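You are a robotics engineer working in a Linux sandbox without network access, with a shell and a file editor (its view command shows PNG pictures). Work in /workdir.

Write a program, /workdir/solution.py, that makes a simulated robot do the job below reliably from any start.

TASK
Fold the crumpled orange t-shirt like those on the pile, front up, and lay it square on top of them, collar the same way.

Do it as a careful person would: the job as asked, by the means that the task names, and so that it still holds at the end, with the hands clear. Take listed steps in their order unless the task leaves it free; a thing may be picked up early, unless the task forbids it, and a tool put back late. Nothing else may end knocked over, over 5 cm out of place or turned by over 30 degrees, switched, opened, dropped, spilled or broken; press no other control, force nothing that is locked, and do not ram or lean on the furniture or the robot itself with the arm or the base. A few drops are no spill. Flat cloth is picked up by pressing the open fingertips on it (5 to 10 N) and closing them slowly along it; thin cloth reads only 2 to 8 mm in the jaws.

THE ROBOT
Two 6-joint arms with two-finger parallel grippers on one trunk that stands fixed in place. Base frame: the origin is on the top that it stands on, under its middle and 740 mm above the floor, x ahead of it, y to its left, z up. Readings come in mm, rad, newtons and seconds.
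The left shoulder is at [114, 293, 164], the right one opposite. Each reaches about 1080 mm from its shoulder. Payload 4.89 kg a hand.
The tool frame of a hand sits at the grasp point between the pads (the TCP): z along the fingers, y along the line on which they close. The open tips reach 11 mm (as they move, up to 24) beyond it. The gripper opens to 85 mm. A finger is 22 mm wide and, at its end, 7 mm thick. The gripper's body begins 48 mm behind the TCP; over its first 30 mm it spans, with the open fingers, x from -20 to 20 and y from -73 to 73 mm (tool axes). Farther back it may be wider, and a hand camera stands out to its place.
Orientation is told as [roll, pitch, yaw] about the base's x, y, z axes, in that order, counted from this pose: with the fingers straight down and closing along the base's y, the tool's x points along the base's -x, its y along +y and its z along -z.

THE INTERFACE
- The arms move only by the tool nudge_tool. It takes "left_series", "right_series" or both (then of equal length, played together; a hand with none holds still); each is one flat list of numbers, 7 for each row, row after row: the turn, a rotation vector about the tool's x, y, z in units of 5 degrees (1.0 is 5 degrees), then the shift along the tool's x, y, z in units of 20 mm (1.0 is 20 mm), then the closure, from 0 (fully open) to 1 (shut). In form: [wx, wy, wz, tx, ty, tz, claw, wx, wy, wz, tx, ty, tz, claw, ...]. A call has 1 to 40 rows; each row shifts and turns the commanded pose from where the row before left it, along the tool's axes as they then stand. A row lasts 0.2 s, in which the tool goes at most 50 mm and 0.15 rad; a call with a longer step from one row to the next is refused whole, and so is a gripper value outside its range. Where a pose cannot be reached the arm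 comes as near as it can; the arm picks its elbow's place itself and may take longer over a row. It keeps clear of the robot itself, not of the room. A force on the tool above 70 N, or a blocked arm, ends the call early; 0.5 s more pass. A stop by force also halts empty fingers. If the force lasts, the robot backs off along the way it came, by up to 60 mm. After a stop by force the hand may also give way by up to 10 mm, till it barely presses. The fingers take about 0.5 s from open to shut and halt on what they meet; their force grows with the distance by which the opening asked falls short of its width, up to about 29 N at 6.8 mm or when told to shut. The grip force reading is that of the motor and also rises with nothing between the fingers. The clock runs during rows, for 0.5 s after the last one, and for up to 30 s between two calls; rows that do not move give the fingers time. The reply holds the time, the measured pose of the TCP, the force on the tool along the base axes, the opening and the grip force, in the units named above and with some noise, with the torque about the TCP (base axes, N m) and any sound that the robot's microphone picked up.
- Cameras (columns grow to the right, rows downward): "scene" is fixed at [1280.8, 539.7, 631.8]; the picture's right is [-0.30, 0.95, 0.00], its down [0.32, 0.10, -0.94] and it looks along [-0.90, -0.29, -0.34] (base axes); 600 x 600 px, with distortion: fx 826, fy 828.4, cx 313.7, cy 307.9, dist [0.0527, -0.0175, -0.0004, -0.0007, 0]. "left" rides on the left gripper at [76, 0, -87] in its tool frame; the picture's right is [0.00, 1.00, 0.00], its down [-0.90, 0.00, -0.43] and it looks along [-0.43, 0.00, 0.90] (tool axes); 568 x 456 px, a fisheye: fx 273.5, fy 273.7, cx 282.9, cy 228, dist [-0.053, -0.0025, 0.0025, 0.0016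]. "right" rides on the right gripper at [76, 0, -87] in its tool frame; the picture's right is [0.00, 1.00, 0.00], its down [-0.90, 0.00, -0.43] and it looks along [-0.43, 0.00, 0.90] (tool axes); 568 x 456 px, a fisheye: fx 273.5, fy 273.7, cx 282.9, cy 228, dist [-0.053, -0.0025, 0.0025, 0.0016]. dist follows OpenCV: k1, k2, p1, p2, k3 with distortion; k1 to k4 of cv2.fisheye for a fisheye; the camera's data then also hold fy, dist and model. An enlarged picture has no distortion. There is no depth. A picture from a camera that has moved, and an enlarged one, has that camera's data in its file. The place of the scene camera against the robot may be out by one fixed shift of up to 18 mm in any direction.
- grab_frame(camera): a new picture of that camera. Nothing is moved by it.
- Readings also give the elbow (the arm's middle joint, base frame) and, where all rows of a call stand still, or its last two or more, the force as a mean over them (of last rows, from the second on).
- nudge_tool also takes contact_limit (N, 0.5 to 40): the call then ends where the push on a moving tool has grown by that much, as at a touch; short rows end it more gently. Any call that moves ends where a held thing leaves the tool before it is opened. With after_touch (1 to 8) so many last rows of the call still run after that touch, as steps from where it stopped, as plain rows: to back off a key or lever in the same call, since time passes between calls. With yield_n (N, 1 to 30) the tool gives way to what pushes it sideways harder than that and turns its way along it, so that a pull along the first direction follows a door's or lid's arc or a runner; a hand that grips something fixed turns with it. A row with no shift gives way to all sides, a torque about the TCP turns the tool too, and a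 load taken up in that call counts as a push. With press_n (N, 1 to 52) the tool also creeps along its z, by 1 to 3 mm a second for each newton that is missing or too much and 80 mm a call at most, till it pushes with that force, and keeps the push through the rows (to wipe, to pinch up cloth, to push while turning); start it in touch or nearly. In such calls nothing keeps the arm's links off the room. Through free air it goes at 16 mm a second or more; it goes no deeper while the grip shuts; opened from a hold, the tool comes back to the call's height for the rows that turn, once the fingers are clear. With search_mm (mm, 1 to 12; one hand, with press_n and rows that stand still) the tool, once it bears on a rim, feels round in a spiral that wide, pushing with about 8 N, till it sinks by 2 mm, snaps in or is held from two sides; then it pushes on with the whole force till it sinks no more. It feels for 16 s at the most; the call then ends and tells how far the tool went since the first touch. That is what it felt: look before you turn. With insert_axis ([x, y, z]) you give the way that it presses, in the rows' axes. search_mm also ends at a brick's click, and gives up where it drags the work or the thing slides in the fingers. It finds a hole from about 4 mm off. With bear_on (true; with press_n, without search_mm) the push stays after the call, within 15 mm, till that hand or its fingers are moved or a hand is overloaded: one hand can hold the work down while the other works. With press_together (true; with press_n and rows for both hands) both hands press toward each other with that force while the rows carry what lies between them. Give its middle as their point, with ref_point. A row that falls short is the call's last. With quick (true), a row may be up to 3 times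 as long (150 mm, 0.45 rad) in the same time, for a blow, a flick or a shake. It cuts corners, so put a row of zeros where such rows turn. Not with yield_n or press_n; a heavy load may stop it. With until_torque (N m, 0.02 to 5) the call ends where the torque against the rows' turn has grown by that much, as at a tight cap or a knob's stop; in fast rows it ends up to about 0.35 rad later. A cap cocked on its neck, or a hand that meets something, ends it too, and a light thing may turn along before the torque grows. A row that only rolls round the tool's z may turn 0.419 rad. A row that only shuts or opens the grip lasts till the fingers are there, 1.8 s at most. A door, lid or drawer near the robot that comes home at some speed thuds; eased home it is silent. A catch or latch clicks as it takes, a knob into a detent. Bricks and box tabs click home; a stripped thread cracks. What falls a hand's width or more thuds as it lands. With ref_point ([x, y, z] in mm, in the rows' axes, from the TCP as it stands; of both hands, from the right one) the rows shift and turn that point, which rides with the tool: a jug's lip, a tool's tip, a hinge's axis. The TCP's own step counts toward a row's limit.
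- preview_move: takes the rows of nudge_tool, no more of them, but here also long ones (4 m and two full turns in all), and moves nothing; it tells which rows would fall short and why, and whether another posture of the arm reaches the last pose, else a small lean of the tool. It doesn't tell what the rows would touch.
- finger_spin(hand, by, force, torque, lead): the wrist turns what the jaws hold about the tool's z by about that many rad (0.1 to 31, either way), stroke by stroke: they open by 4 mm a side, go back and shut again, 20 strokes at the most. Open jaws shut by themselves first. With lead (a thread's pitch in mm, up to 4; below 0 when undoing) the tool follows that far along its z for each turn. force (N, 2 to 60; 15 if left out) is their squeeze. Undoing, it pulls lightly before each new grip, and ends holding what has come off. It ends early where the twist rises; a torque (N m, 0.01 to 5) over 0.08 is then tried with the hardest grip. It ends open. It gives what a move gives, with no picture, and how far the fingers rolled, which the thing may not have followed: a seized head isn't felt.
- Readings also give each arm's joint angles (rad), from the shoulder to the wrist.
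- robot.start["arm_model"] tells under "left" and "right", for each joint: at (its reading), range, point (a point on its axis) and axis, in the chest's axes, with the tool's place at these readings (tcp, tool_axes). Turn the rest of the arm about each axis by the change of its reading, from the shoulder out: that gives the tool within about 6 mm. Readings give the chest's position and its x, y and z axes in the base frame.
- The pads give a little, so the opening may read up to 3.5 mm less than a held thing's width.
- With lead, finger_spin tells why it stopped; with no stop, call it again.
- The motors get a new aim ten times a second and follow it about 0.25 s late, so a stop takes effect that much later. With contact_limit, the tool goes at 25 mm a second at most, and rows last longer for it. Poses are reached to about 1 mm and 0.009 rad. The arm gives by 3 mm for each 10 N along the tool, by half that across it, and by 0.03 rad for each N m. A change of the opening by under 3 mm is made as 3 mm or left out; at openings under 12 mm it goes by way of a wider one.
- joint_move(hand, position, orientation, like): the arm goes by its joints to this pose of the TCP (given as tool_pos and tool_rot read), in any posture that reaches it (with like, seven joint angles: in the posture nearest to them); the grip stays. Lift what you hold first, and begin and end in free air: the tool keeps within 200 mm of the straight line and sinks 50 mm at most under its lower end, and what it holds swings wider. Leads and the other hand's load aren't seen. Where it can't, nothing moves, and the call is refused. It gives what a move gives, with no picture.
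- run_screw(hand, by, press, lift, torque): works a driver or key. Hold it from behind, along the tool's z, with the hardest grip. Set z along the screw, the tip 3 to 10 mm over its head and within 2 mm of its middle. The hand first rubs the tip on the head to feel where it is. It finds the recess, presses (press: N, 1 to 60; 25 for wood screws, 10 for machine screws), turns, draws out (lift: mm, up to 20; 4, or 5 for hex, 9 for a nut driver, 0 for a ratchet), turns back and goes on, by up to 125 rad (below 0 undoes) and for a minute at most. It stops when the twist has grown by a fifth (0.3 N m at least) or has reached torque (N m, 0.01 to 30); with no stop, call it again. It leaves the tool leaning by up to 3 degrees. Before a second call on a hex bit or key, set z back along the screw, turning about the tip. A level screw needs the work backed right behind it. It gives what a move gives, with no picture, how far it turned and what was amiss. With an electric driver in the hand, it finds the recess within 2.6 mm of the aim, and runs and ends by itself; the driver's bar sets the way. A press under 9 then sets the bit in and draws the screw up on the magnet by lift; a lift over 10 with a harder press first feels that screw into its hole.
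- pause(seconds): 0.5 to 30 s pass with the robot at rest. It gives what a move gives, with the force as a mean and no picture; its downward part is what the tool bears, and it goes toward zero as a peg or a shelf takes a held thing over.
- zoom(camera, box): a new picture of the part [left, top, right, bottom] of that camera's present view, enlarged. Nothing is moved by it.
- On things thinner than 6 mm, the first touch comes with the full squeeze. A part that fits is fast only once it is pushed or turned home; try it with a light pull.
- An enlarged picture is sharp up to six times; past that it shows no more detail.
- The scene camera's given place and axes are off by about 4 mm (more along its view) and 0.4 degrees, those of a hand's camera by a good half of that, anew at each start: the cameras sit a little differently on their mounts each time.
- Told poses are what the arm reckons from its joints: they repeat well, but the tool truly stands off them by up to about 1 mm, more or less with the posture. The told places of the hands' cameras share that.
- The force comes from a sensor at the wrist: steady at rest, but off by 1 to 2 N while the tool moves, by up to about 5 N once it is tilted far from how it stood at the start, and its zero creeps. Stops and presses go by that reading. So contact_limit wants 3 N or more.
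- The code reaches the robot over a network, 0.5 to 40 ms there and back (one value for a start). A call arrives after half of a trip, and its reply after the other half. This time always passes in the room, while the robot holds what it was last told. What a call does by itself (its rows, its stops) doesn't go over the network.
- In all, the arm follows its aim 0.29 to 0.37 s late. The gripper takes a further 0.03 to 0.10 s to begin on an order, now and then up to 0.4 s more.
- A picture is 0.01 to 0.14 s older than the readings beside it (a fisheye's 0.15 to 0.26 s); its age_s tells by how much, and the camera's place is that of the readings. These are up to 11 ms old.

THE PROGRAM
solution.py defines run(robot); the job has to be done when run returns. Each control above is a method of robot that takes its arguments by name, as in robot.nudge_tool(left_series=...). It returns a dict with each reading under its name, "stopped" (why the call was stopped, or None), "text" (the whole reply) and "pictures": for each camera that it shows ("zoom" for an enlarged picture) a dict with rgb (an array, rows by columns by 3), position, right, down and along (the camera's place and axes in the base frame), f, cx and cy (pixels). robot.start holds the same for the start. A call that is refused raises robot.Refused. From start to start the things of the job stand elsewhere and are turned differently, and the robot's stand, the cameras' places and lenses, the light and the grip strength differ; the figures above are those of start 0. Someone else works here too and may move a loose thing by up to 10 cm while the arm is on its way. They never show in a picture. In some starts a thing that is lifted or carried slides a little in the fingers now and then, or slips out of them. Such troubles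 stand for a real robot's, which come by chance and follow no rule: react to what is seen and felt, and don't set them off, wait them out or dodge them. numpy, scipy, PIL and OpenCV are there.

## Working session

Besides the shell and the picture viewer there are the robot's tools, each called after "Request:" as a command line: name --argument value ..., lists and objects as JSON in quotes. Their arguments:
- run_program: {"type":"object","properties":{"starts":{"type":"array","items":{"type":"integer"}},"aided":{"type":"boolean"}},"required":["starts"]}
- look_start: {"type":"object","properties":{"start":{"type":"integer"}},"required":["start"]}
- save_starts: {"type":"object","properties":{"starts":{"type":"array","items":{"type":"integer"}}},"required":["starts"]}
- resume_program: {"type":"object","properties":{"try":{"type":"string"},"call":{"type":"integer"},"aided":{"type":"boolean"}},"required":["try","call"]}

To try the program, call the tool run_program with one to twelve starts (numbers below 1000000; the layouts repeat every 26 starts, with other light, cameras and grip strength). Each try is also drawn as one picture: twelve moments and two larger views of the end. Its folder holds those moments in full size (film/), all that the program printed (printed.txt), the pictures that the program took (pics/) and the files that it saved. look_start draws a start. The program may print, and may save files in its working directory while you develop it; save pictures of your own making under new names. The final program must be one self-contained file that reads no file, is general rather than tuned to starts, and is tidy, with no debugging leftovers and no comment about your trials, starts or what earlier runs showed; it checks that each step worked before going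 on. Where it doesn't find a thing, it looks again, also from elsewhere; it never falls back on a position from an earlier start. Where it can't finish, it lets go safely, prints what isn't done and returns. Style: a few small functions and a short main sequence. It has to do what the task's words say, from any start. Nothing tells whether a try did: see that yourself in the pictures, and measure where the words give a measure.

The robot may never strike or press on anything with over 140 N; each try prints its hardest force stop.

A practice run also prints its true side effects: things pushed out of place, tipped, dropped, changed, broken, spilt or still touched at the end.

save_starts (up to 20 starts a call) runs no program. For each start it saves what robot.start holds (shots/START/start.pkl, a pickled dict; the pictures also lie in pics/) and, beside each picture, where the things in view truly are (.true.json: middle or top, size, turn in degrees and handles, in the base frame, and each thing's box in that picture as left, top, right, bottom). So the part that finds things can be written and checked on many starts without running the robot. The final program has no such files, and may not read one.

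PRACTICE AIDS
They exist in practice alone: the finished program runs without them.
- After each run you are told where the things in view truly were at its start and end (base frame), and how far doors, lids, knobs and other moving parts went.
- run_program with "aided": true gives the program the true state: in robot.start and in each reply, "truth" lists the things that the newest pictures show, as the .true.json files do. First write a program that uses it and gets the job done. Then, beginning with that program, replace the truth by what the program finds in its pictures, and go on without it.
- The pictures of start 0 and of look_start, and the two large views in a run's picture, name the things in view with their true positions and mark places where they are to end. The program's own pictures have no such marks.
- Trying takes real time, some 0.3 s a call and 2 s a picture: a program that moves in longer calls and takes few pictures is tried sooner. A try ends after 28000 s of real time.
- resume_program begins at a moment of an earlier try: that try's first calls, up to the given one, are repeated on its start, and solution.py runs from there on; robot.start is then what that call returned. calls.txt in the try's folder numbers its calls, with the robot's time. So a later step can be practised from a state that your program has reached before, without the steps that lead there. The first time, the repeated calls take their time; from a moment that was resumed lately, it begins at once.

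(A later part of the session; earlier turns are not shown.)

View /workdir/view/b.png

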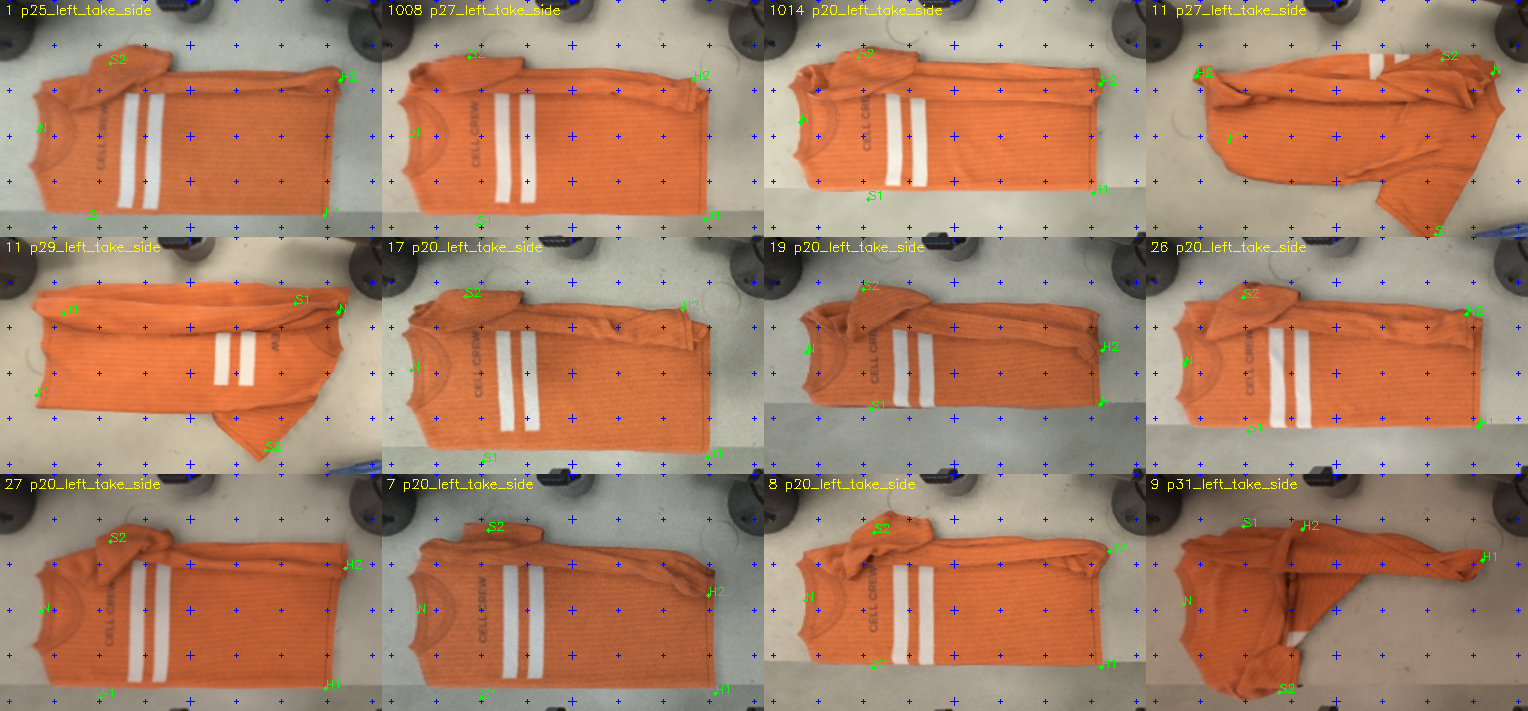

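```bash
cd /workdir && wc -l src/*.py dev/*.py && cat src/a_core.py
```

```text
   187 src/a_core.py
   162 src/b_see.py
   173 src/c_move.py
   126 src/d_hands.py
   136 src/e_unfold.py
    98 src/f_fold.py
    75 src/g_stack.py
   172 dev/core.py
    50 dev/exp.py
    74 dev/fake.py
    13 dev/fres.py
    71 dev/hooks.py
   120 dev/lib.py
   201 dev/lib0.py
   957 dev/main.py
    12 dev/mont.py
    15 dev/sheet.py
     4 dev/sub.py
    92 dev/sur.py
    18 dev/tops.py
    16 dev/towplot.py
    14 dev/zs.py
  2786 total
from collections import namedtuple
from contextlib import suppress
from functools import wraps
from itertools import permutations, product

import cv2
import numpy as np
from scipy import ndimage as ndi
from scipy.optimize import least_squares
from scipy.spatial.transform import Rotation as Rot

HANDS = ("left", "right")
SIDE = {"left": 1, "right": -1}
OTHER = {"left": "right", "right": "left"}
EX, EY, EZ = np.eye(3)
FINGERS_DOWN = np.diag([-1.0, 1, -1])

# The right arm; the left one is its mirror image.
SHOULDER = np.array([60.0, -420, 164])
UPPER_ARM, FOREARM, WRIST_OFFSET, WRIST, TOOL = 425, 392, 134, 100, 242
JOINT_RANGE = np.array([[-2.96, 2.96], [-1.65, 1.95], [0.15, 2.86], [-1.15, 4.76], [0.25, 2.89], [-3.05, 3.05]])
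OPEN, SHUT = 85, 0
CAMERA_MOUNT = np.array([76.0, 0, -87])


class Setback(Exception):
    """A step did not work out."""


class Miss(Setback):
    """The fingers shut without catching the cloth."""


def require(condition, trouble):
    if not condition:
        raise Setback(trouble)


# ---------------------------------------------------------------- geometry

def vec(*values):
    return np.array(values, float)


def norm(v):
    return np.linalg.norm(v, axis=-1)


def unit(v):
    v = np.asarray(v, float)
    return v / (norm(v)[..., None] + 1e-12)


def at(point, z):
    return vec(point[0], point[1], z)


def turn(axis, degrees):
    return Rot.from_rotvec(unit(axis) * np.radians(degrees)).as_matrix()


def heading(degrees):
    return vec(np.cos(np.radians(degrees)), np.sin(np.radians(degrees)))


def bearing_of(direction):
    return np.degrees(np.arctan2(direction[1], direction[0]))


def left_of(direction):
    return vec(-direction[1], direction[0])


def rotated(offsets, degrees):
    return offsets @ turn(EZ, degrees)[:2, :2].T


def wrapped(degrees):
    return (degrees + 180) % 360 - 180


def tilted(axes, toward, degrees):
    """The tool's axes with the fingers swung toward a level direction."""
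    return turn(np.cross(-EZ, at(toward, 0)), degrees) @ axes


def tool_axes(fingers, camera_side):
    z = unit(fingers)
    x = unit(camera_side - z * np.dot(camera_side, z))
    return np.column_stack([x, np.cross(z, x), z])


# ---------------------------------------------------------------- arm model

def mirror(hand):
    return vec(1, -SIDE[hand], 1)


def joints_for(hand, p, R):
    """Joint angles for tool poses (elbow up); NaN where out of reach."""
    m = mirror(hand)
    p, R = np.reshape(p, (-1, 3)) * m, np.reshape(R, (-1, 3, 3)) * np.outer(m, m)
    z = R[:, :, 2]
    w = p - TOOL * z - SHOULDER
    with np.errstate(invalid="ignore"):
        q1 = np.arctan2(w[:, 1], w[:, 0]) - np.arcsin(WRIST_OFFSET / norm(w[:, :2]))
        out = np.column_stack([np.cos(q1), np.sin(q1), 0 * q1])
        across = np.cross(EZ, out)
        a = unit(np.cross(z, across))
        x, y = ((w - WRIST * a) * out).sum(1), w[:, 2] - WRIST * a[:, 2]
        q3 = np.arccos((x * x + y * y - UPPER_ARM ** 2 - FOREARM ** 2) / (2 * UPPER_ARM * FOREARM))
    q2 = np.arctan2(x, y) - np.arctan2(FOREARM * np.sin(q3), UPPER_ARM + FOREARM * np.cos(q3))
    q4 = (q2 + q3 + np.arctan2(a[:, 2], (a * out).sum(1)) + 1.335) % (2 * np.pi) - 1.335
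    q5 = np.arccos(np.clip((z * across).sum(1), -1, 1))
    q6 = np.arctan2((a * R[:, :, 1]).sum(1), -(a * R[:, :, 0]).sum(1))
    return np.column_stack([q1, q2, q3, q4, q5, q6])


def skeleton(hand, q):
    """The arm's corner points from the shoulder to the TCP, and the tool's axes."""
    q1, q2, q3, q4, q5, q6 = np.reshape(q, (-1, 6)).T[:, :, None]
    out = np.cos(q1) * EX + np.sin(q1) * EY
    across = np.cross(EZ, out)

    def ray(angle):
        return np.sin(angle) * out + np.cos(angle) * EZ

    a = ray(q2 + q3 - q4 + np.pi / 2)
    z = np.cos(q5) * across + np.sin(q5) * np.cross(across, a)
    x = np.sin(q6) * np.cross(z, -a) - np.cos(q6) * a
    links = [SHOULDER + 0 * a, 138 * across, UPPER_ARM * ray(q2), -131 * across, FOREARM * ray(q2 + q3),
             127 * across, WRIST * a, TOOL * z]
    m = mirror(hand)
    return np.cumsum(np.stack(links, 1), 1) * m, np.stack([x, np.cross(z, x), z], -1) * np.outer(m, m)


def rod(a, b, radius, count):
    centres = np.linspace(a, b, count, axis=-2)
    return np.concatenate([centres, np.full(centres.shape[:-1] + (1,), radius)], -1)


MAST = np.vstack([rod(vec(0, 0, 110), vec(-190, 0, 860), 18, 22), rod(vec(-80, 0, 100), vec(65, 0, 100), 30, 5),
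                  [[-195, 0, 900, 60], [0, 0, 30, 50]]])


def arm_balls(hand, q):
    """Balls (x, y, z, radius) that cover the upper arm, the forearm, the wrist and the gripper."""
    P, R = skeleton(hand, q)

    def link(i, radius, count):
        return rod(P[:, i], P[:, i + 1], radius, count)

    def on_tool(a, b, radius, count):
        return rod(P[:, 7] + R @ vec(*a), P[:, 7] + R @ vec(*b), radius, count)

    gripper = [on_tool((0, 0, -200), (0, 0, -100), 42, 4), on_tool((0, -48, -62), (0, 48, -62), 24, 4),
               on_tool((86, 0, -105), (86, 0, -105), 32, 1), on_tool((0, 0, -25), (0, 0, 5), 18, 2)]
    return (np.hstack([link(0, 66, 4), link(1, 48, 9), link(2, 66, 3)]), link(3, 42, 9),
            np.hstack([link(4, 48, 4), link(5, 48, 3)]), np.hstack(gripper))


def gap(a, b):
    a, b = a[..., :, None, :], b[..., None, :, :]
    return (norm(a[..., :3] - b[..., :3]) - a[..., 3] - b[..., 3]).min((-1, -2))


def margins(hand, q, bounds):
    q = np.reshape(q, (-1, 6))
    upper, fore, wrist, gripper = parts = arm_balls(hand, q)
    whole, end = np.hstack(parts), np.hstack([wrist, gripper])
    foot = rod(at(SHOULDER, 10) * mirror(hand), SHOULDER * mirror(hand), 104, 4)
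    return dict(joint=300 * np.minimum(q - JOINT_RANGE[:, 0], JOINT_RANGE[:, 1] - q).min(1),
                back=(whole[..., 0] - whole[..., 3]).min(1) - bounds[0],
                front=bounds[1] - (whole[..., 0] + whole[..., 3]).max(1),
                table=(gripper[:, :-2, 2] - gripper[:, :-2, 3]).min(1), wrist=wrist[..., 2].min(1) - 75,
                mast=gap(whole, MAST), foot=gap(end, foot), upper=gap(end, upper), fore=gap(gripper, fore))


def clearance(hand, q, bounds):
    """How far (mm) each posture keeps from the joints' ends, the bench, the workspace's bounds and the robot."""
    return np.nan_to_num(np.min(list(margins(hand, q, bounds).values()), 0), nan=-999)


def clearance_between(q_left, q_right):
    return gap(np.hstack(arm_balls("left", q_left)), np.hstack(arm_balls("right", q_right)))
```

```bash
cd /workdir && cat src/b_see.py
```

```text
# ---------------------------------------------------------------- pictures

CELL = 2.0
BENCH = np.stack(np.meshgrid(np.arange(-200, 760, CELL), np.arange(-1100, 1100, CELL), indexing="ij"), -1)
FINGERS_ROW = 38


def disc(radius):
    return cv2.getStructuringElement(cv2.MORPH_ELLIPSE, (2 * int(radius) + 1,) * 2)


def morph(mask, operation, radius):
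    return cv2.morphologyEx(mask.astype(np.uint8), operation, disc(radius)) > 0


def blobs(mask, least):
    """The connected parts of a mask, the largest first."""
    labels, _ = ndi.label(mask)
    sizes = np.bincount(labels[mask], minlength=1)
    return [labels == i for i in np.argsort(-sizes) if sizes[i] >= least]


def lifted(points, z):
    return np.concatenate([points, np.full(points.shape[:-1] + (1,), float(z))], -1)


def orange_in(rgb):
    red, green, blue = np.log(cv2.GaussianBlur(rgb.astype(np.float32), (0, 0), 0.8) + 4).transpose(2, 0, 1)
    redness, yellowness = red - green, green - blue
    grey = (red > np.log(60)) & (abs(redness) < 0.2)
    cast = np.median(redness[grey]) if grey.any() else 0
    return (redness - cast > 0.35) & (yellowness > 0.12) & (red > np.log(28))


class View:
    """A hand camera's picture together with the camera's place."""

    def __init__(self, data):
        self.rgb = data["rgb"]
        self.position = np.array(data["position"], float)
        self.axes = np.array([data["right"], data["down"], data["along"]], float)
        self.focal, self.centre = vec(data["f"], data["fy"]), vec(data["cx"], data["cy"])
        self.distortion = [*data["dist"][::-1], 1]
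        self.orange = orange_in(self.rgb)

    def project(self, points):
        local = (points - self.position) @ self.axes.T
        angle = np.minimum(np.arctan2(norm(local[..., :2]), local[..., 2]), 1.6)
        radius = angle * np.polyval(self.distortion, angle ** 2)
        return unit(local[..., :2]) * radius[..., None] * self.focal + self.centre

    def sample(self, image, points):
        pixels = self.project(points).astype(np.float32)
        return cv2.remap(image.astype(np.float32), pixels[..., 0], pixels[..., 1], cv2.INTER_LINEAR)

    def unhidden(self):
        """The pixels inside the lens's circle and ahead of the fingers."""
        offset = np.dstack(np.indices(self.orange.shape)[::-1]) - self.centre
        return (norm(offset) < self.focal[0]) & (offset[..., 1] < FINGERS_ROW)


class Patch:
    """Cloth as seen from above, on the grid of the bench."""

    def __init__(self, mask, orange):
        self.mask, self.orange = mask, mask & orange
        self.points = BENCH[mask]
        self.centre = self.points.mean(0)
        self.area = len(self.points) * CELL ** 2
        self.stripes = BENCH[morph(mask & ~orange, cv2.MORPH_OPEN, 4)]
        contours, _ = cv2.findContours(mask.astype(np.uint8), cv2.RETR_EXTERNAL, cv2.CHAIN_APPROX_NONE)
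        columns, rows = max(contours, key=len)[:, 0].T
        self.outline = BENCH[rows, columns]

    def end(self, through, direction, band=8):
        """Where the cloth ends along a line."""
        offsets = self.points - through
        near = abs(offsets @ left_of(direction)) < band
        require(near.any(), "the cloth is not where it should lie")
        return through + direction * (offsets[near] @ direction).max()


def patches(views, z, half_width=np.inf):
    """The pieces of cloth that all views agree on at a height, the largest first."""
    points = lifted(BENCH, z)
    orange = np.array([view.sample(view.orange, points) > 0.5 for view in views])
    seen = np.array([view.sample(view.unhidden(), points) > 0.5 for view in views])
    orange = orange.any(0) & (orange | ~seen).all(0) & (abs(BENCH[..., 1]) < half_width)
    cloth = ndi.binary_fill_holes(morph(morph(orange, cv2.MORPH_OPEN, 1), cv2.MORPH_CLOSE, 12))
    return [Patch(mask, orange) for mask in blobs(cloth, 8000 / CELL ** 2)]


def bench_edge(views):
    """The x at which the bench's top ends: the long straight line that all views put in one place."""
    points = lifted(BENCH[BENCH[:, 0, 0] > 250, ::2], 0)
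    scores = []
    for view in views:
        shade = view.sample(np.log(view.rgb.mean(2) + 4), points)
        usable = view.sample(morph(view.unhidden() & ~view.orange, cv2.MORPH_ERODE, 4), points) > 0.5
        step = abs(ndi.gaussian_filter(shade, (1.5, 5), order=(1, 0))) * usable
        near = abs(points[0, :, 1] - view.position[1]) < 450
        scores.append(np.percentile(step[:, near], 60, axis=1))
    score = ndi.gaussian_filter1d(np.min(ndi.maximum_filter1d(scores, 5), 0), 2)
    return points[score.argmax(), 0, 0] if score.max() > 0.004 else None


Rectangle = namedtuple("Rectangle", "centre collar length width")


def folded_shape(patch):
    """A folded shirt's rectangle; the collar lies at the end away from the stripes."""
    centre, size, angle = cv2.minAreaRect(patch.outline.astype(np.float32))
    along = heading(angle if size[0] > size[1] else angle + 90)
    require(len(patch.stripes) > 500, "no stripes show on the folded shirt")
    collar = along * np.sign((centre - patch.stripes.mean(0)) @ along)
    return Rectangle(vec(*centre), collar, max(size), min(size))


def corners_of(shape):
    return shape.centre + np.array([[1, 1], [1, -1], [-1, -1], [-1, 1]]) @ [
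        shape.collar * shape.length / 2, left_of(shape.collar) * shape.width / 2]


def neckline(across):
    """Points of the shirt's top edge, upward and leftward from the middle of its neck."""
    return np.column_stack([np.interp(abs(across), [0, 30, 55, 77, 90, 211], [0, 2, 9, 19, 4, -39]), across])


def find_neck(patch, bearings, across):
    """The middle of the neck on the side toward the robot, the bearing in which it points, and the outline's misfit."""
    rim = patch.orange & ~ndi.binary_erosion(patch.orange)
    distance = CELL * cv2.distanceTransform((~rim).astype(np.uint8), cv2.DIST_L2, 3)
    places = BENCH[rim & (np.cumsum(patch.orange, 0) < 4)]
    fits = []
    for bearing in bearings:
        points = places[:, None] + rotated(neckline(across), bearing)
        misfits = ndi.map_coordinates(distance, ((points - BENCH[0, 0]) / CELL).T, order=1, mode="nearest")
        misfits = np.sqrt((misfits ** 2).mean(0))
        fits.append((places[misfits.argmin()], bearing, misfits.min()))
    return min(fits, key=lambda fit: fit[2])


def lowest_corner(views, holder):
    """A point just above the lowest tip of the cloth that hangs from a hand, carved out of its outlines."""
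    across = np.arange(-220, 220, 4.0)
    level = np.stack(np.meshgrid(across, across), -1) + holder[:2]
    shapes = [morph(np.any(blobs(view.orange, 600)[:1] or [view.orange], 0), cv2.MORPH_CLOSE, 5) for view in views]
    shapes = [morph(shape, cv2.MORPH_DILATE, 1) for shape in shapes]

    def sections(z):
        points = lifted(level, z)
        inside = np.all([view.sample(shape, points) > 0.5 for view, shape in zip(views, shapes)], 0)
        return [points[mask] for mask in blobs(inside, 3)]

    for z in np.arange(max(holder[2] - 820, 120), holder[2] - 200, 4):
        for tip in sections(z):
            near = [point for part in sections(z + 20) for point in part[norm(part - tip.mean(0)) < 45]]
            if near:
                return np.mean(near, 0)
    raise Setback("the hanging shirt is not in sight")
```

```bash
cd /workdir && cat src/c_move.py src/d_hands.py
```

```text
# ---------------------------------------------------------------- motion

Goal = namedtuple("Goal", "position axes opening", defaults=(None, None, None))
Leg = namedtuple("Leg", "goals step by_joints eased rows", defaults=(48, False, False, 1))


def flight(goals, step=90, eased=False):
    """A fast leg through free air, along the joints."""
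    return Leg(goals, step, by_joints=True, eased=eased)


def rest(seconds):
    return Leg({}, rows=round(seconds / 0.2))


def poses_between(hand, a, b, fractions, by_joints):
    t = fractions[:, None]
    if by_joints:
        qa, qb = joints_for(hand, a.position, a.axes), joints_for(hand, b.position, b.axes)
        require(not np.isnan(qb).any(), "a place is out of reach")
        points, axes = skeleton(hand, qa + (qb - qa) * t)
        return points[:, -1], axes
    whole_turn = Rot.from_matrix(a.axes.T @ b.axes).as_rotvec()
    return a.position + (b.position - a.position) * t, a.axes @ Rot.from_rotvec(whole_turn * t).as_matrix()


def timing(leg, starts, ends):
    """How much of a leg is done after each of its rows."""
    rows = leg.rows
    for hand in starts:
        points, axes = poses_between(hand, starts[hand], ends[hand], np.linspace(0, 1, 11), leg.by_joints)
        turns = Rot.from_matrix(axes[:-1].transpose(0, 2, 1) @ axes[1:]).magnitude()
        rows = max(rows, 10 * norm(np.diff(points, axis=0)).max() / leg.step, 10 * turns.max() / 0.33)
    count = np.arange(1, np.ceil(rows - 1e-6) + 1 + 2 * leg.eased)
    speed = np.minimum(np.minimum(count, count[::-1]), 3 if leg.eased else 1)
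    return np.cumsum(speed) / speed.sum()


def series_for(start, path):
    rows = []
    for a, b in zip([start] + path, path):
        rotation = Rot.from_matrix(a.axes.T @ b.axes).as_rotvec(degrees=True)
        rows.append([*rotation / 5, *a.axes.T @ (b.position - a.position) / 20, np.clip(1 - b.opening / OPEN, 0, 1)])
    return np.array(rows)


class Arms:
    """The two arms; every path is checked against the arm model before it is run."""

    def __init__(self, robot):
        self.robot, self.state = robot, robot.start
        self.opening = dict.fromkeys(HANDS, OPEN)
        self.bounds = [-255, 660]

    def position(self, hand):
        return vec(*self.state[hand + "_tool_pos"])

    def axes(self, hand):
        return Rot.from_euler("xyz", self.state[hand + "_tool_rot"]).as_matrix() @ FINGERS_DOWN

    def pose(self, hand):
        return Goal(self.position(hand), self.axes(hand), self.opening[hand])

    def joints(self, hand):
        return joints_for(hand, self.position(hand), self.axes(hand))

    def force(self, hand):
        return vec(*self.state[hand + "_contact_force"])

    def holds(self, hand):
        return self.opening[hand] == SHUT and 0.9 < self.state[hand + "_width"] < 25

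    def span(self):
        return norm(self.position("left") - self.position("right"))

    def look(self, hand):
        return View(self.robot.grab_frame(camera=hand)["pictures"][hand])

    def room(self, hand, points, axes, alone=False):
        points = np.reshape(points, (-1, 3))
        joints = {hand: joints_for(hand, points, [axes] * len(points)), OTHER[hand]: self.joints(OTHER[hand])}
        apart = np.inf if alone else np.nan_to_num(clearance_between(joints["left"], joints["right"])).min()
        return min(clearance(hand, joints[hand], self.bounds).min(), apart)

    def roomiest(self, hand, points, options, enough=25, alone=False):
        """The first of the tool's orientations that leaves enough room at all points, or else the best."""
        rooms = []
        for axes in options:
            rooms.append(self.room(hand, points, axes, alone))
            if rooms[-1] >= enough:
                break
        return options[np.argmax(rooms)]

    def choose(self, points, options, enough=20):
        """The tools' orientations, the earliest among their options, that leave room at the hands' points."""
        joints = {hand: self.joints(hand)[None] for hand in HANDS}
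        rooms = {hand: vec(enough) for hand in HANDS}
        for hand in points:
            places = np.reshape(points[hand], (-1, 3))
            joints[hand] = np.array([joints_for(hand, places, [axes] * len(places)) for axes in options[hand]])
            rooms[hand] = clearance(hand, joints[hand], self.bounds).reshape(-1, len(places)).min(1)
        best, most = (0, 0), -np.inf
        for i, j in sorted(np.ndindex(len(rooms["left"]), len(rooms["right"])), key=sum):
            room = min(rooms["left"][i], rooms["right"][j], enough)
            if room > most:
                room = min(room, clearance_between(joints["left"][i], joints["right"][j]).min())
                best, most = ((i, j), room) if room > most else (best, most)
        return {hand: options[hand][index] for hand, index in zip(HANDS, best) if hand in points}

    def fitted(self, goals):
        """The goals with the tools leaned just enough to leave room."""
        leans = sorted(product(range(-40, 41, 10), repeat=2), key=norm)
        options = {hand: [tilted(goal.axes, lean, norm(lean)) for lean in leans] for hand, goal in goals.items()}
        axes = self.choose({hand: goal.position for hand, goal in goals.items()}, options, 15)
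        return {hand: goal._replace(axes=axes[hand]) for hand, goal in goals.items()}

    def paths(self, legs):
        hands = [hand for hand in HANDS if any(hand in leg.goals for leg in legs)]
        starts, paths = {hand: self.pose(hand) for hand in hands}, {hand: [] for hand in hands}
        for leg in legs:
            ends = {hand: Goal(*[old if new is None else new for old, new in zip(start, leg.goals.get(hand, start))])
                    for hand, start in starts.items()}
            fractions = timing(leg, starts, ends)
            for hand, (a, b) in zip(hands, zip(starts.values(), ends.values())):
                openings = np.round(a.opening + (b.opening - a.opening) * fractions, 2)
                paths[hand] += map(Goal, *poses_between(hand, a, b, fractions, leg.by_joints), openings)
            starts = ends
        return paths

    def is_clear(self, paths):
        joints = {hand: self.joints(hand) for hand in HANDS}
        apart = clearance_between(*joints.values())[0]
        for hand, path in paths.items():
            now = clearance(hand, joints[hand], self.bounds)[0]
            joints[hand] = joints_for(hand, [pose.position for pose in path], [pose.axes for pose in path])
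            if clearance(hand, joints[hand], self.bounds).min() < min(0, now - 3):
                return False
        return clearance_between(*joints.values()).min() > min(0, apart - 3)

    def can(self, *legs):
        try:
            return self.is_clear(self.paths(legs))
        except Setback:
            return False

    def move(self, *legs, **options):
        paths = self.paths(legs)
        require(self.is_clear(paths), "an arm has no room for a move")
        for first in range(0, max(map(len, paths.values())), 40):
            self.play({hand: path[first:first + 40] for hand, path in paths.items()}, options)

    def travel(self, goals, *then, eased=False):
        """Goes to the goals by the first route that is clear, and on through further legs."""
        rise = Leg({hand: Goal(self.position(hand) + 150 * EZ) for hand in goals})
        routes = [[flight(goals, eased=eased)], [Leg(goals, 70)]]
        routes += [[flight({hand: goals[hand]}) for hand in order] for order in permutations(goals)]
        routes += [[rise] + route for route in routes]
        self.move(*next((route for route in routes if self.can(*route)), routes[0]), *then)

    def play(self, paths, options):
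        series = {hand + "_series": series_for(self.pose(hand), path) for hand, path in paths.items()}
        if any(norm(rows[:, :3]).max() > 1.7 or norm(rows[:, 3:6]).max() > 2.47 for rows in series.values()):
            options = dict(options, quick=True)
        try:
            self.state = self.robot.nudge_tool(**{name: rows.ravel().tolist() for name, rows in series.items()}, **options)
        except self.robot.Refused as refusal:
            raise Setback(f"a move was refused: {refusal}") from None
        self.opening.update({hand: path[-1].opening for hand, path in paths.items()})
        if "contact_limit" not in options:
            require(not self.state["stopped"], f"a move was stopped: {self.state['stopped']}")
            require(all(norm(self.position(hand) - path[-1].position) < 25 for hand, path in paths.items()), "an arm fell short")


# ---------------------------------------------------------------- handling cloth

def outward(hand, point):
    """The level direction in which the arm stretches to reach a point."""
    offset = at(point, 0) * mirror(hand) - at(SHOULDER, 0)
    angle = np.arctan2(offset[1], offset[0]) - np.arcsin(min(1, WRIST_OFFSET / norm(offset)))
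    return vec(np.cos(angle), np.sin(angle), 0) * mirror(hand)


def reaching(hand, point, rise, swing, spin=0):
    """The tool's axes with the fingers raised from straight down toward where the arm stretches, and swung outward."""
    out = outward(hand, point)
    return turn(EZ, swing * SIDE[hand]) @ tilted(turn(EZ, spin * SIDE[hand]) @ tool_axes(-EZ, -out), out, rise)


def tip_reach(opening):
    return 24 - 57.15 * (1 - np.sqrt(1 - ((opening / 2 - 5) / 57.15) ** 2))


def tips_at(point, axes, opening, height):
    """The goal that has the fingertips at a height over a point of the bench."""
    return Goal(at(point, height + 11 * abs(axes[2, 0])) - axes[:, 2] * tip_reach(opening), axes, opening)


def pinch_options(camera_side):
    """The tool's axes that set both fingertips down alike, the most upright first."""
    upright = tool_axes(-EZ, at(camera_side, 0))
    return [tilted(upright, camera_side, angle) for angle in (0, 10, -10, 20, -20, 30, -30, 40, -40)]


def column(point):
    return [at(point, 25), at(point, 130)]


def pinch(arms, points, options, opening=45, floor=0):
    """Presses the open fingertips on the cloth at each hand's point and shuts them slowly."""
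    axes = arms.choose({hand: column(point) for hand, point in points.items()}, options)

    def level(width, heights, sway=0):
        return {hand: tips_at(points[hand] + sway * axes[hand][:2, 0], axes[hand], width, floor + height)
                for hand, height in zip(points, np.broadcast_to(heights, len(points)))}

    arms.travel(level(opening, 130), Leg(level(opening, 25), 55), Leg(level(opening, 5), 12))
    heights = 5 + np.clip([(arms.force(hand)[2] - 7) * 0.4 - 1 for hand in points], -4.5, 8)
    with suppress(Setback):
        arms.move(*[Leg(level(width, heights, 0.8 * (-1) ** row)) for row, width in enumerate(np.linspace(opening, SHUT, 6))])
        if any(arms.state[hand + "_width"] > 9 for hand in points):
            arms.move(Leg(level(SHUT, heights)))
    if not all(map(arms.holds, points)):
        release(arms, points)
        raise Miss("the fingers did not catch the cloth")


def insistent(grasp):
    """Has a grasp that missed begun again, looking included, up to three times in all."""
    @wraps(grasp)
    def repeated(*arguments):
        for _ in range(2):
            try:
                return grasp(*arguments)
            except Miss:
                pass
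        return grasp(*arguments)
    return repeated


def release(arms, hands, opening=40):
    """Opens the fingers and draws them back."""
    def back(distance, rise):
        return {hand: Goal(arms.position(hand) - distance * arms.axes(hand)[:, 2] + rise * EZ, arms.axes(hand), opening)
                for hand in hands}

    arms.move(Leg(back(3, 0), rows=3), Leg(back(6, 0)), Leg(arms.fitted(back(45, 10)), 25), Leg(arms.fitted(back(60, 40))))


def stretch(arms, most):
    """Draws the hands apart until the cloth between them is taut."""
    direction = unit(arms.position("left") - arms.position("right"))
    goals = {hand: Goal(arms.position(hand) + SIDE[hand] * direction * most / 2) for hand in HANDS}
    arms.move(Leg(goals, step=4), contact_limit=3.5)
    require(all(map(arms.holds, HANDS)), "the shirt slipped out of a hand")
    return arms.span()


def held_out(arms, x, z, span, lean=0, toe=0, slant=0, y=0):
    """Goals that hold a line of the shirt along y. The fingers lean toward the robot and toe in toward each other."""
    half = vec(0, np.sqrt(span ** 2 - slant ** 2), slant) / 2
    changes = sorted(product(range(-32, 33, 8), repeat=2), key=norm)
    goals = {}
    for hand, side in SIDE.items():
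        point = vec(x, y, z + abs(slant) / 2) + side * half
        options = [tilted(tilted(tool_axes(-EZ, side * EY), -side * EY, toe + a), -EX, lean + b) for a, b in changes]
        goals[hand] = Goal(point, arms.roomiest(hand, point, options, 15, alone=True))
    return goals


def overhead(hand, x=380, y=190, z=430, lean=15):
    return Goal(vec(x, SIDE[hand] * y, z), tilted(FINGERS_DOWN, -EX, lean), OPEN)


def stand_aside(arms, hand):
    arms.travel({hand: overhead(hand, x=450, y=500, z=420, lean=0)})


def look_down(arms, hands=HANDS, **where):
    arms.travel({hand: overhead(hand, **where) for hand in hands}, rest(0.4))
    return [arms.look(hand) for hand in hands]


def find_shirt(arms, height=8, hands=HANDS, **where):
    for place in (where, dict(x=430, y=240, z=470, lean=5)):
        for patch in patches(look_down(arms, hands, **place), height, 560):
            if abs(patch.centre[1]) < 460:
                return patch
    raise Setback("the shirt is not in sight")


def find_pile(arms, hands):
    for place in (dict(x=425, y=690, z=440, lean=20), dict(x=470, y=620, z=540, lean=15)):
        piles = [patch for view in look_down(arms, hands, **place) for patch in patches([view], 30)
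                 if abs(patch.centre[1]) > 480]
        if piles:
            return folded_shape(max(piles, key=lambda patch: len(patch.stripes)))
    raise Setback("the pile is not in sight")
```

```bash
cd /workdir && cat src/e_unfold.py
```

```text
# ---------------------------------------------------------------- unfolding

HANG_HEIGHT, TIP_HEIGHT = 1020, 300
DIAGONAL = 705


def survey(arms):
    """The pile, and the x up to which the shirt is laid out."""
    arms.move(Leg({hand: overhead(hand) for hand in HANDS}, 80))
    edge = bench_edge(look_down(arms) + look_down(arms, x=440, y=300, z=380, lean=20))
    arms.bounds = [arms.bounds[0], 900] if edge else [-550, arms.bounds[1]]
    return find_pile(arms, HANDS), edge or 430


def loose_tip(arms, shirt, edge):
    """A hand and a spot for the tip of cloth that sticks out farthest within reach."""
    reach = norm(shirt.outline - shirt.centre)
    peaks = np.flatnonzero(reach == ndi.maximum_filter1d(reach, 21, mode="wrap"))
    for tip, hand in product(shirt.outline[peaks[np.argsort(-reach[peaks])]], ("right", "left")):
        out = unit(tip - shirt.points[norm(shirt.points - tip) < 90].mean(0))
        point = shirt.points[norm(shirt.points - tip) < 50].mean(0)
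        options = pinch_options(out) + pinch_options(-out)
        if point[0] < edge - 15 and any(arms.room(hand, column(point), axes, alone=True) > 12 for axes in options):
            return hand, point, options
    raise Setback("no edge of the shirt is within reach")


@insistent
def pick_up(arms, edge):
    """Pinches a loose tip of the shirt, and tells which hand has it."""
    hand, point, options = loose_tip(arms, find_shirt(arms), edge)
    stand_aside(arms, OTHER[hand])
    pinch(arms, {hand: point}, {hand: options}, K["first"])
    return hand


def watch_pose(hand, axis, bearing):
    """The free hand's pose that has its camera level and aimed at a vertical line."""
    direction = at(heading(-SIDE[hand] * bearing), 0)
    axes = tool_axes(direction - 0.45 * EZ, -EZ)
    return Goal(at(axis, TIP_HEIGHT) - 350 * direction - axes @ CAMERA_MOUNT, axes, OPEN)


def hang(arms, hand, edge):
    """Lifts the shirt until it hangs free and still."""
    point = vec(np.clip(edge - 70, 290, 320), SIDE[hand] * 165, HANG_HEIGHT)
    if arms.position(hand)[2] < 170:
        arms.move(Leg(arms.fitted({hand: Goal(at(arms.position(hand), 180), arms.axes(hand))})))
    goal = Goal(point, reaching(hand, point, 95, K["swing"], 150 * np.sign(arms.joints(hand)[0, 5])))
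    arms.travel({hand: goal}, flight({OTHER[hand]: watch_pose(OTHER[hand], point, 126)}), rest(1.6), eased=True)
    require(arms.holds(hand), "the shirt slipped out of the hand")


@insistent
def take_lowest_corner(arms, hand):
    top, views = arms.position(OTHER[hand]), []
    for bearing in (126, 98):
        arms.travel({hand: watch_pose(hand, top, bearing)}, rest(0.2))
        views.append(arms.look(hand))
    point = lowest_corner(views, top)
    options = [reaching(hand, point, rise, swing) for rise in (95, 85, 70, 55, 40) for swing in (0, 15, -15)]
    axes = max(options, key=lambda a: min(arms.room(hand, np.linspace(point, point - 110 * a[:, 2] - 45 * EZ, 4), a), 35))
    ready = {hand: Goal(point - 110 * axes[:, 2] - 45 * EZ, axes, OPEN)}
    arms.travel(ready, rest(0.4))
    with suppress(Setback):
        point = lowest_corner(views + [arms.look(hand)], top)
        arms.move(Leg({hand: Goal(point - 30 * axes[:, 2] - 45 * EZ)}, 40), Leg({hand: Goal(point)}, 30))
        arms.move(Leg({hand: Goal(point + 3 * EZ, None, SHUT)}), Leg({hand: Goal(point + 9 * EZ)}, rows=2))
        if arms.state[hand + "_width"] > 9:
            arms.move(Leg({hand: Goal()}, rows=2))
    if not arms.holds(hand):
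        arms.move(Leg(ready))
        raise Miss("the fingers did not catch the hanging corner")


def keep_one_hold(arms, keeper="right"):
    """Leaves the shirt to one hand, if any holds it, and tells which."""
    for hand in (keeper, OTHER[keeper]):
        if arms.holds(hand):
            release(arms, [OTHER[hand]])
            stand_aside(arms, OTHER[hand])
            return hand
    return None


def spread_diagonal(arms, holder, edge):
    """Takes the lowest corner, hand after hand, until two opposite ones are held; tells the hand that it last hung from."""
    for _ in range(4):
        hang(arms, holder, edge)
        take_lowest_corner(arms, OTHER[holder])
        span = arms.span()
        arms.travel(held_out(arms, 300, 620, span - 100, 10, 15), Leg(held_out(arms, 300, 620, span + 10, 10, 15)))
        if stretch(arms, 110) > DIAGONAL:
            return holder
        holder = keep_one_hold(arms, OTHER[holder])
    raise Setback("the shirt does not come untangled")


def lay_yoke(arms, hand, edge):
    """Lays the shoulders down, and the hand lets go of its sleeve; the other keeps the hem's corner up."""
    span = arms.span() - 4
    slope = dict(span=span, toe=15, slant=-0.45 * span * SIDE[hand], y=50 * SIDE[hand])
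    arms.move(Leg(held_out(arms, 160, 300, lean=40, **slope)), rest(0.4), Leg(held_out(arms, min(edge - 40, 400), 50, **slope), 35))
    release(arms, [hand])


@insistent
def take_shoulder(arms, hand):
    """Takes the shoulder on the side whose hem the other hand holds."""
    side, shirt = SIDE[hand], find_shirt(arms, 5, [hand], x=340, y=130, z=400)
    neck, bearing, misfit = find_neck(shirt, side * np.arange(138, 172, 2), side * np.arange(0, 180, 4))
    require(misfit < 5.5 and neck[0] < arms.position(OTHER[hand])[0] - 20 and -60 < side * neck[1] < 170,
            "the shoulders do not lie open")
    point = neck + rotated(vec(-66, side * 214), bearing)
    pinch(arms, {hand: point}, {hand: pinch_options(heading(bearing + 15 * side))})
    arms.move(Leg(arms.fitted({hand: Goal(at(point, 440) + 110 * side * EY, arms.axes(hand))})))


def lift_side(arms, span):
    """Lifts the shirt by the line between the hands, and tells that line's length."""
    arms.move(Leg({hand: Goal(at(arms.position(hand), max(200, arms.position(hand)[2]))) for hand in HANDS}),
              flight(held_out(arms, 330, 610, span, 0, 10), 70))
    return stretch(arms, 150) - 3


def lay_open(arms, edge, span):
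    """Lays the shirt toward the robot, so that its free side lies flat along the bench's edge."""
    low = np.interp(edge, [365, 410, 465], [250, 215, 170])
    if arms.bounds[1] > edge + 300:
        start = [Leg(held_out(arms, edge + 70, 560, span, -15)), Leg(held_out(arms, edge + 60, 410, span))]
    else:
        start = [Leg(held_out(arms, edge + 90, 600, span, -15)), Leg(held_out(arms, edge - 35, 460, span, 10), 35)]
    arms.move(*start, Leg(held_out(arms, 152, low, span, 58, -20), 35), Leg(held_out(arms, 200, 65, span - 10, 55, -15), 35))
    release(arms, HANDS)
```

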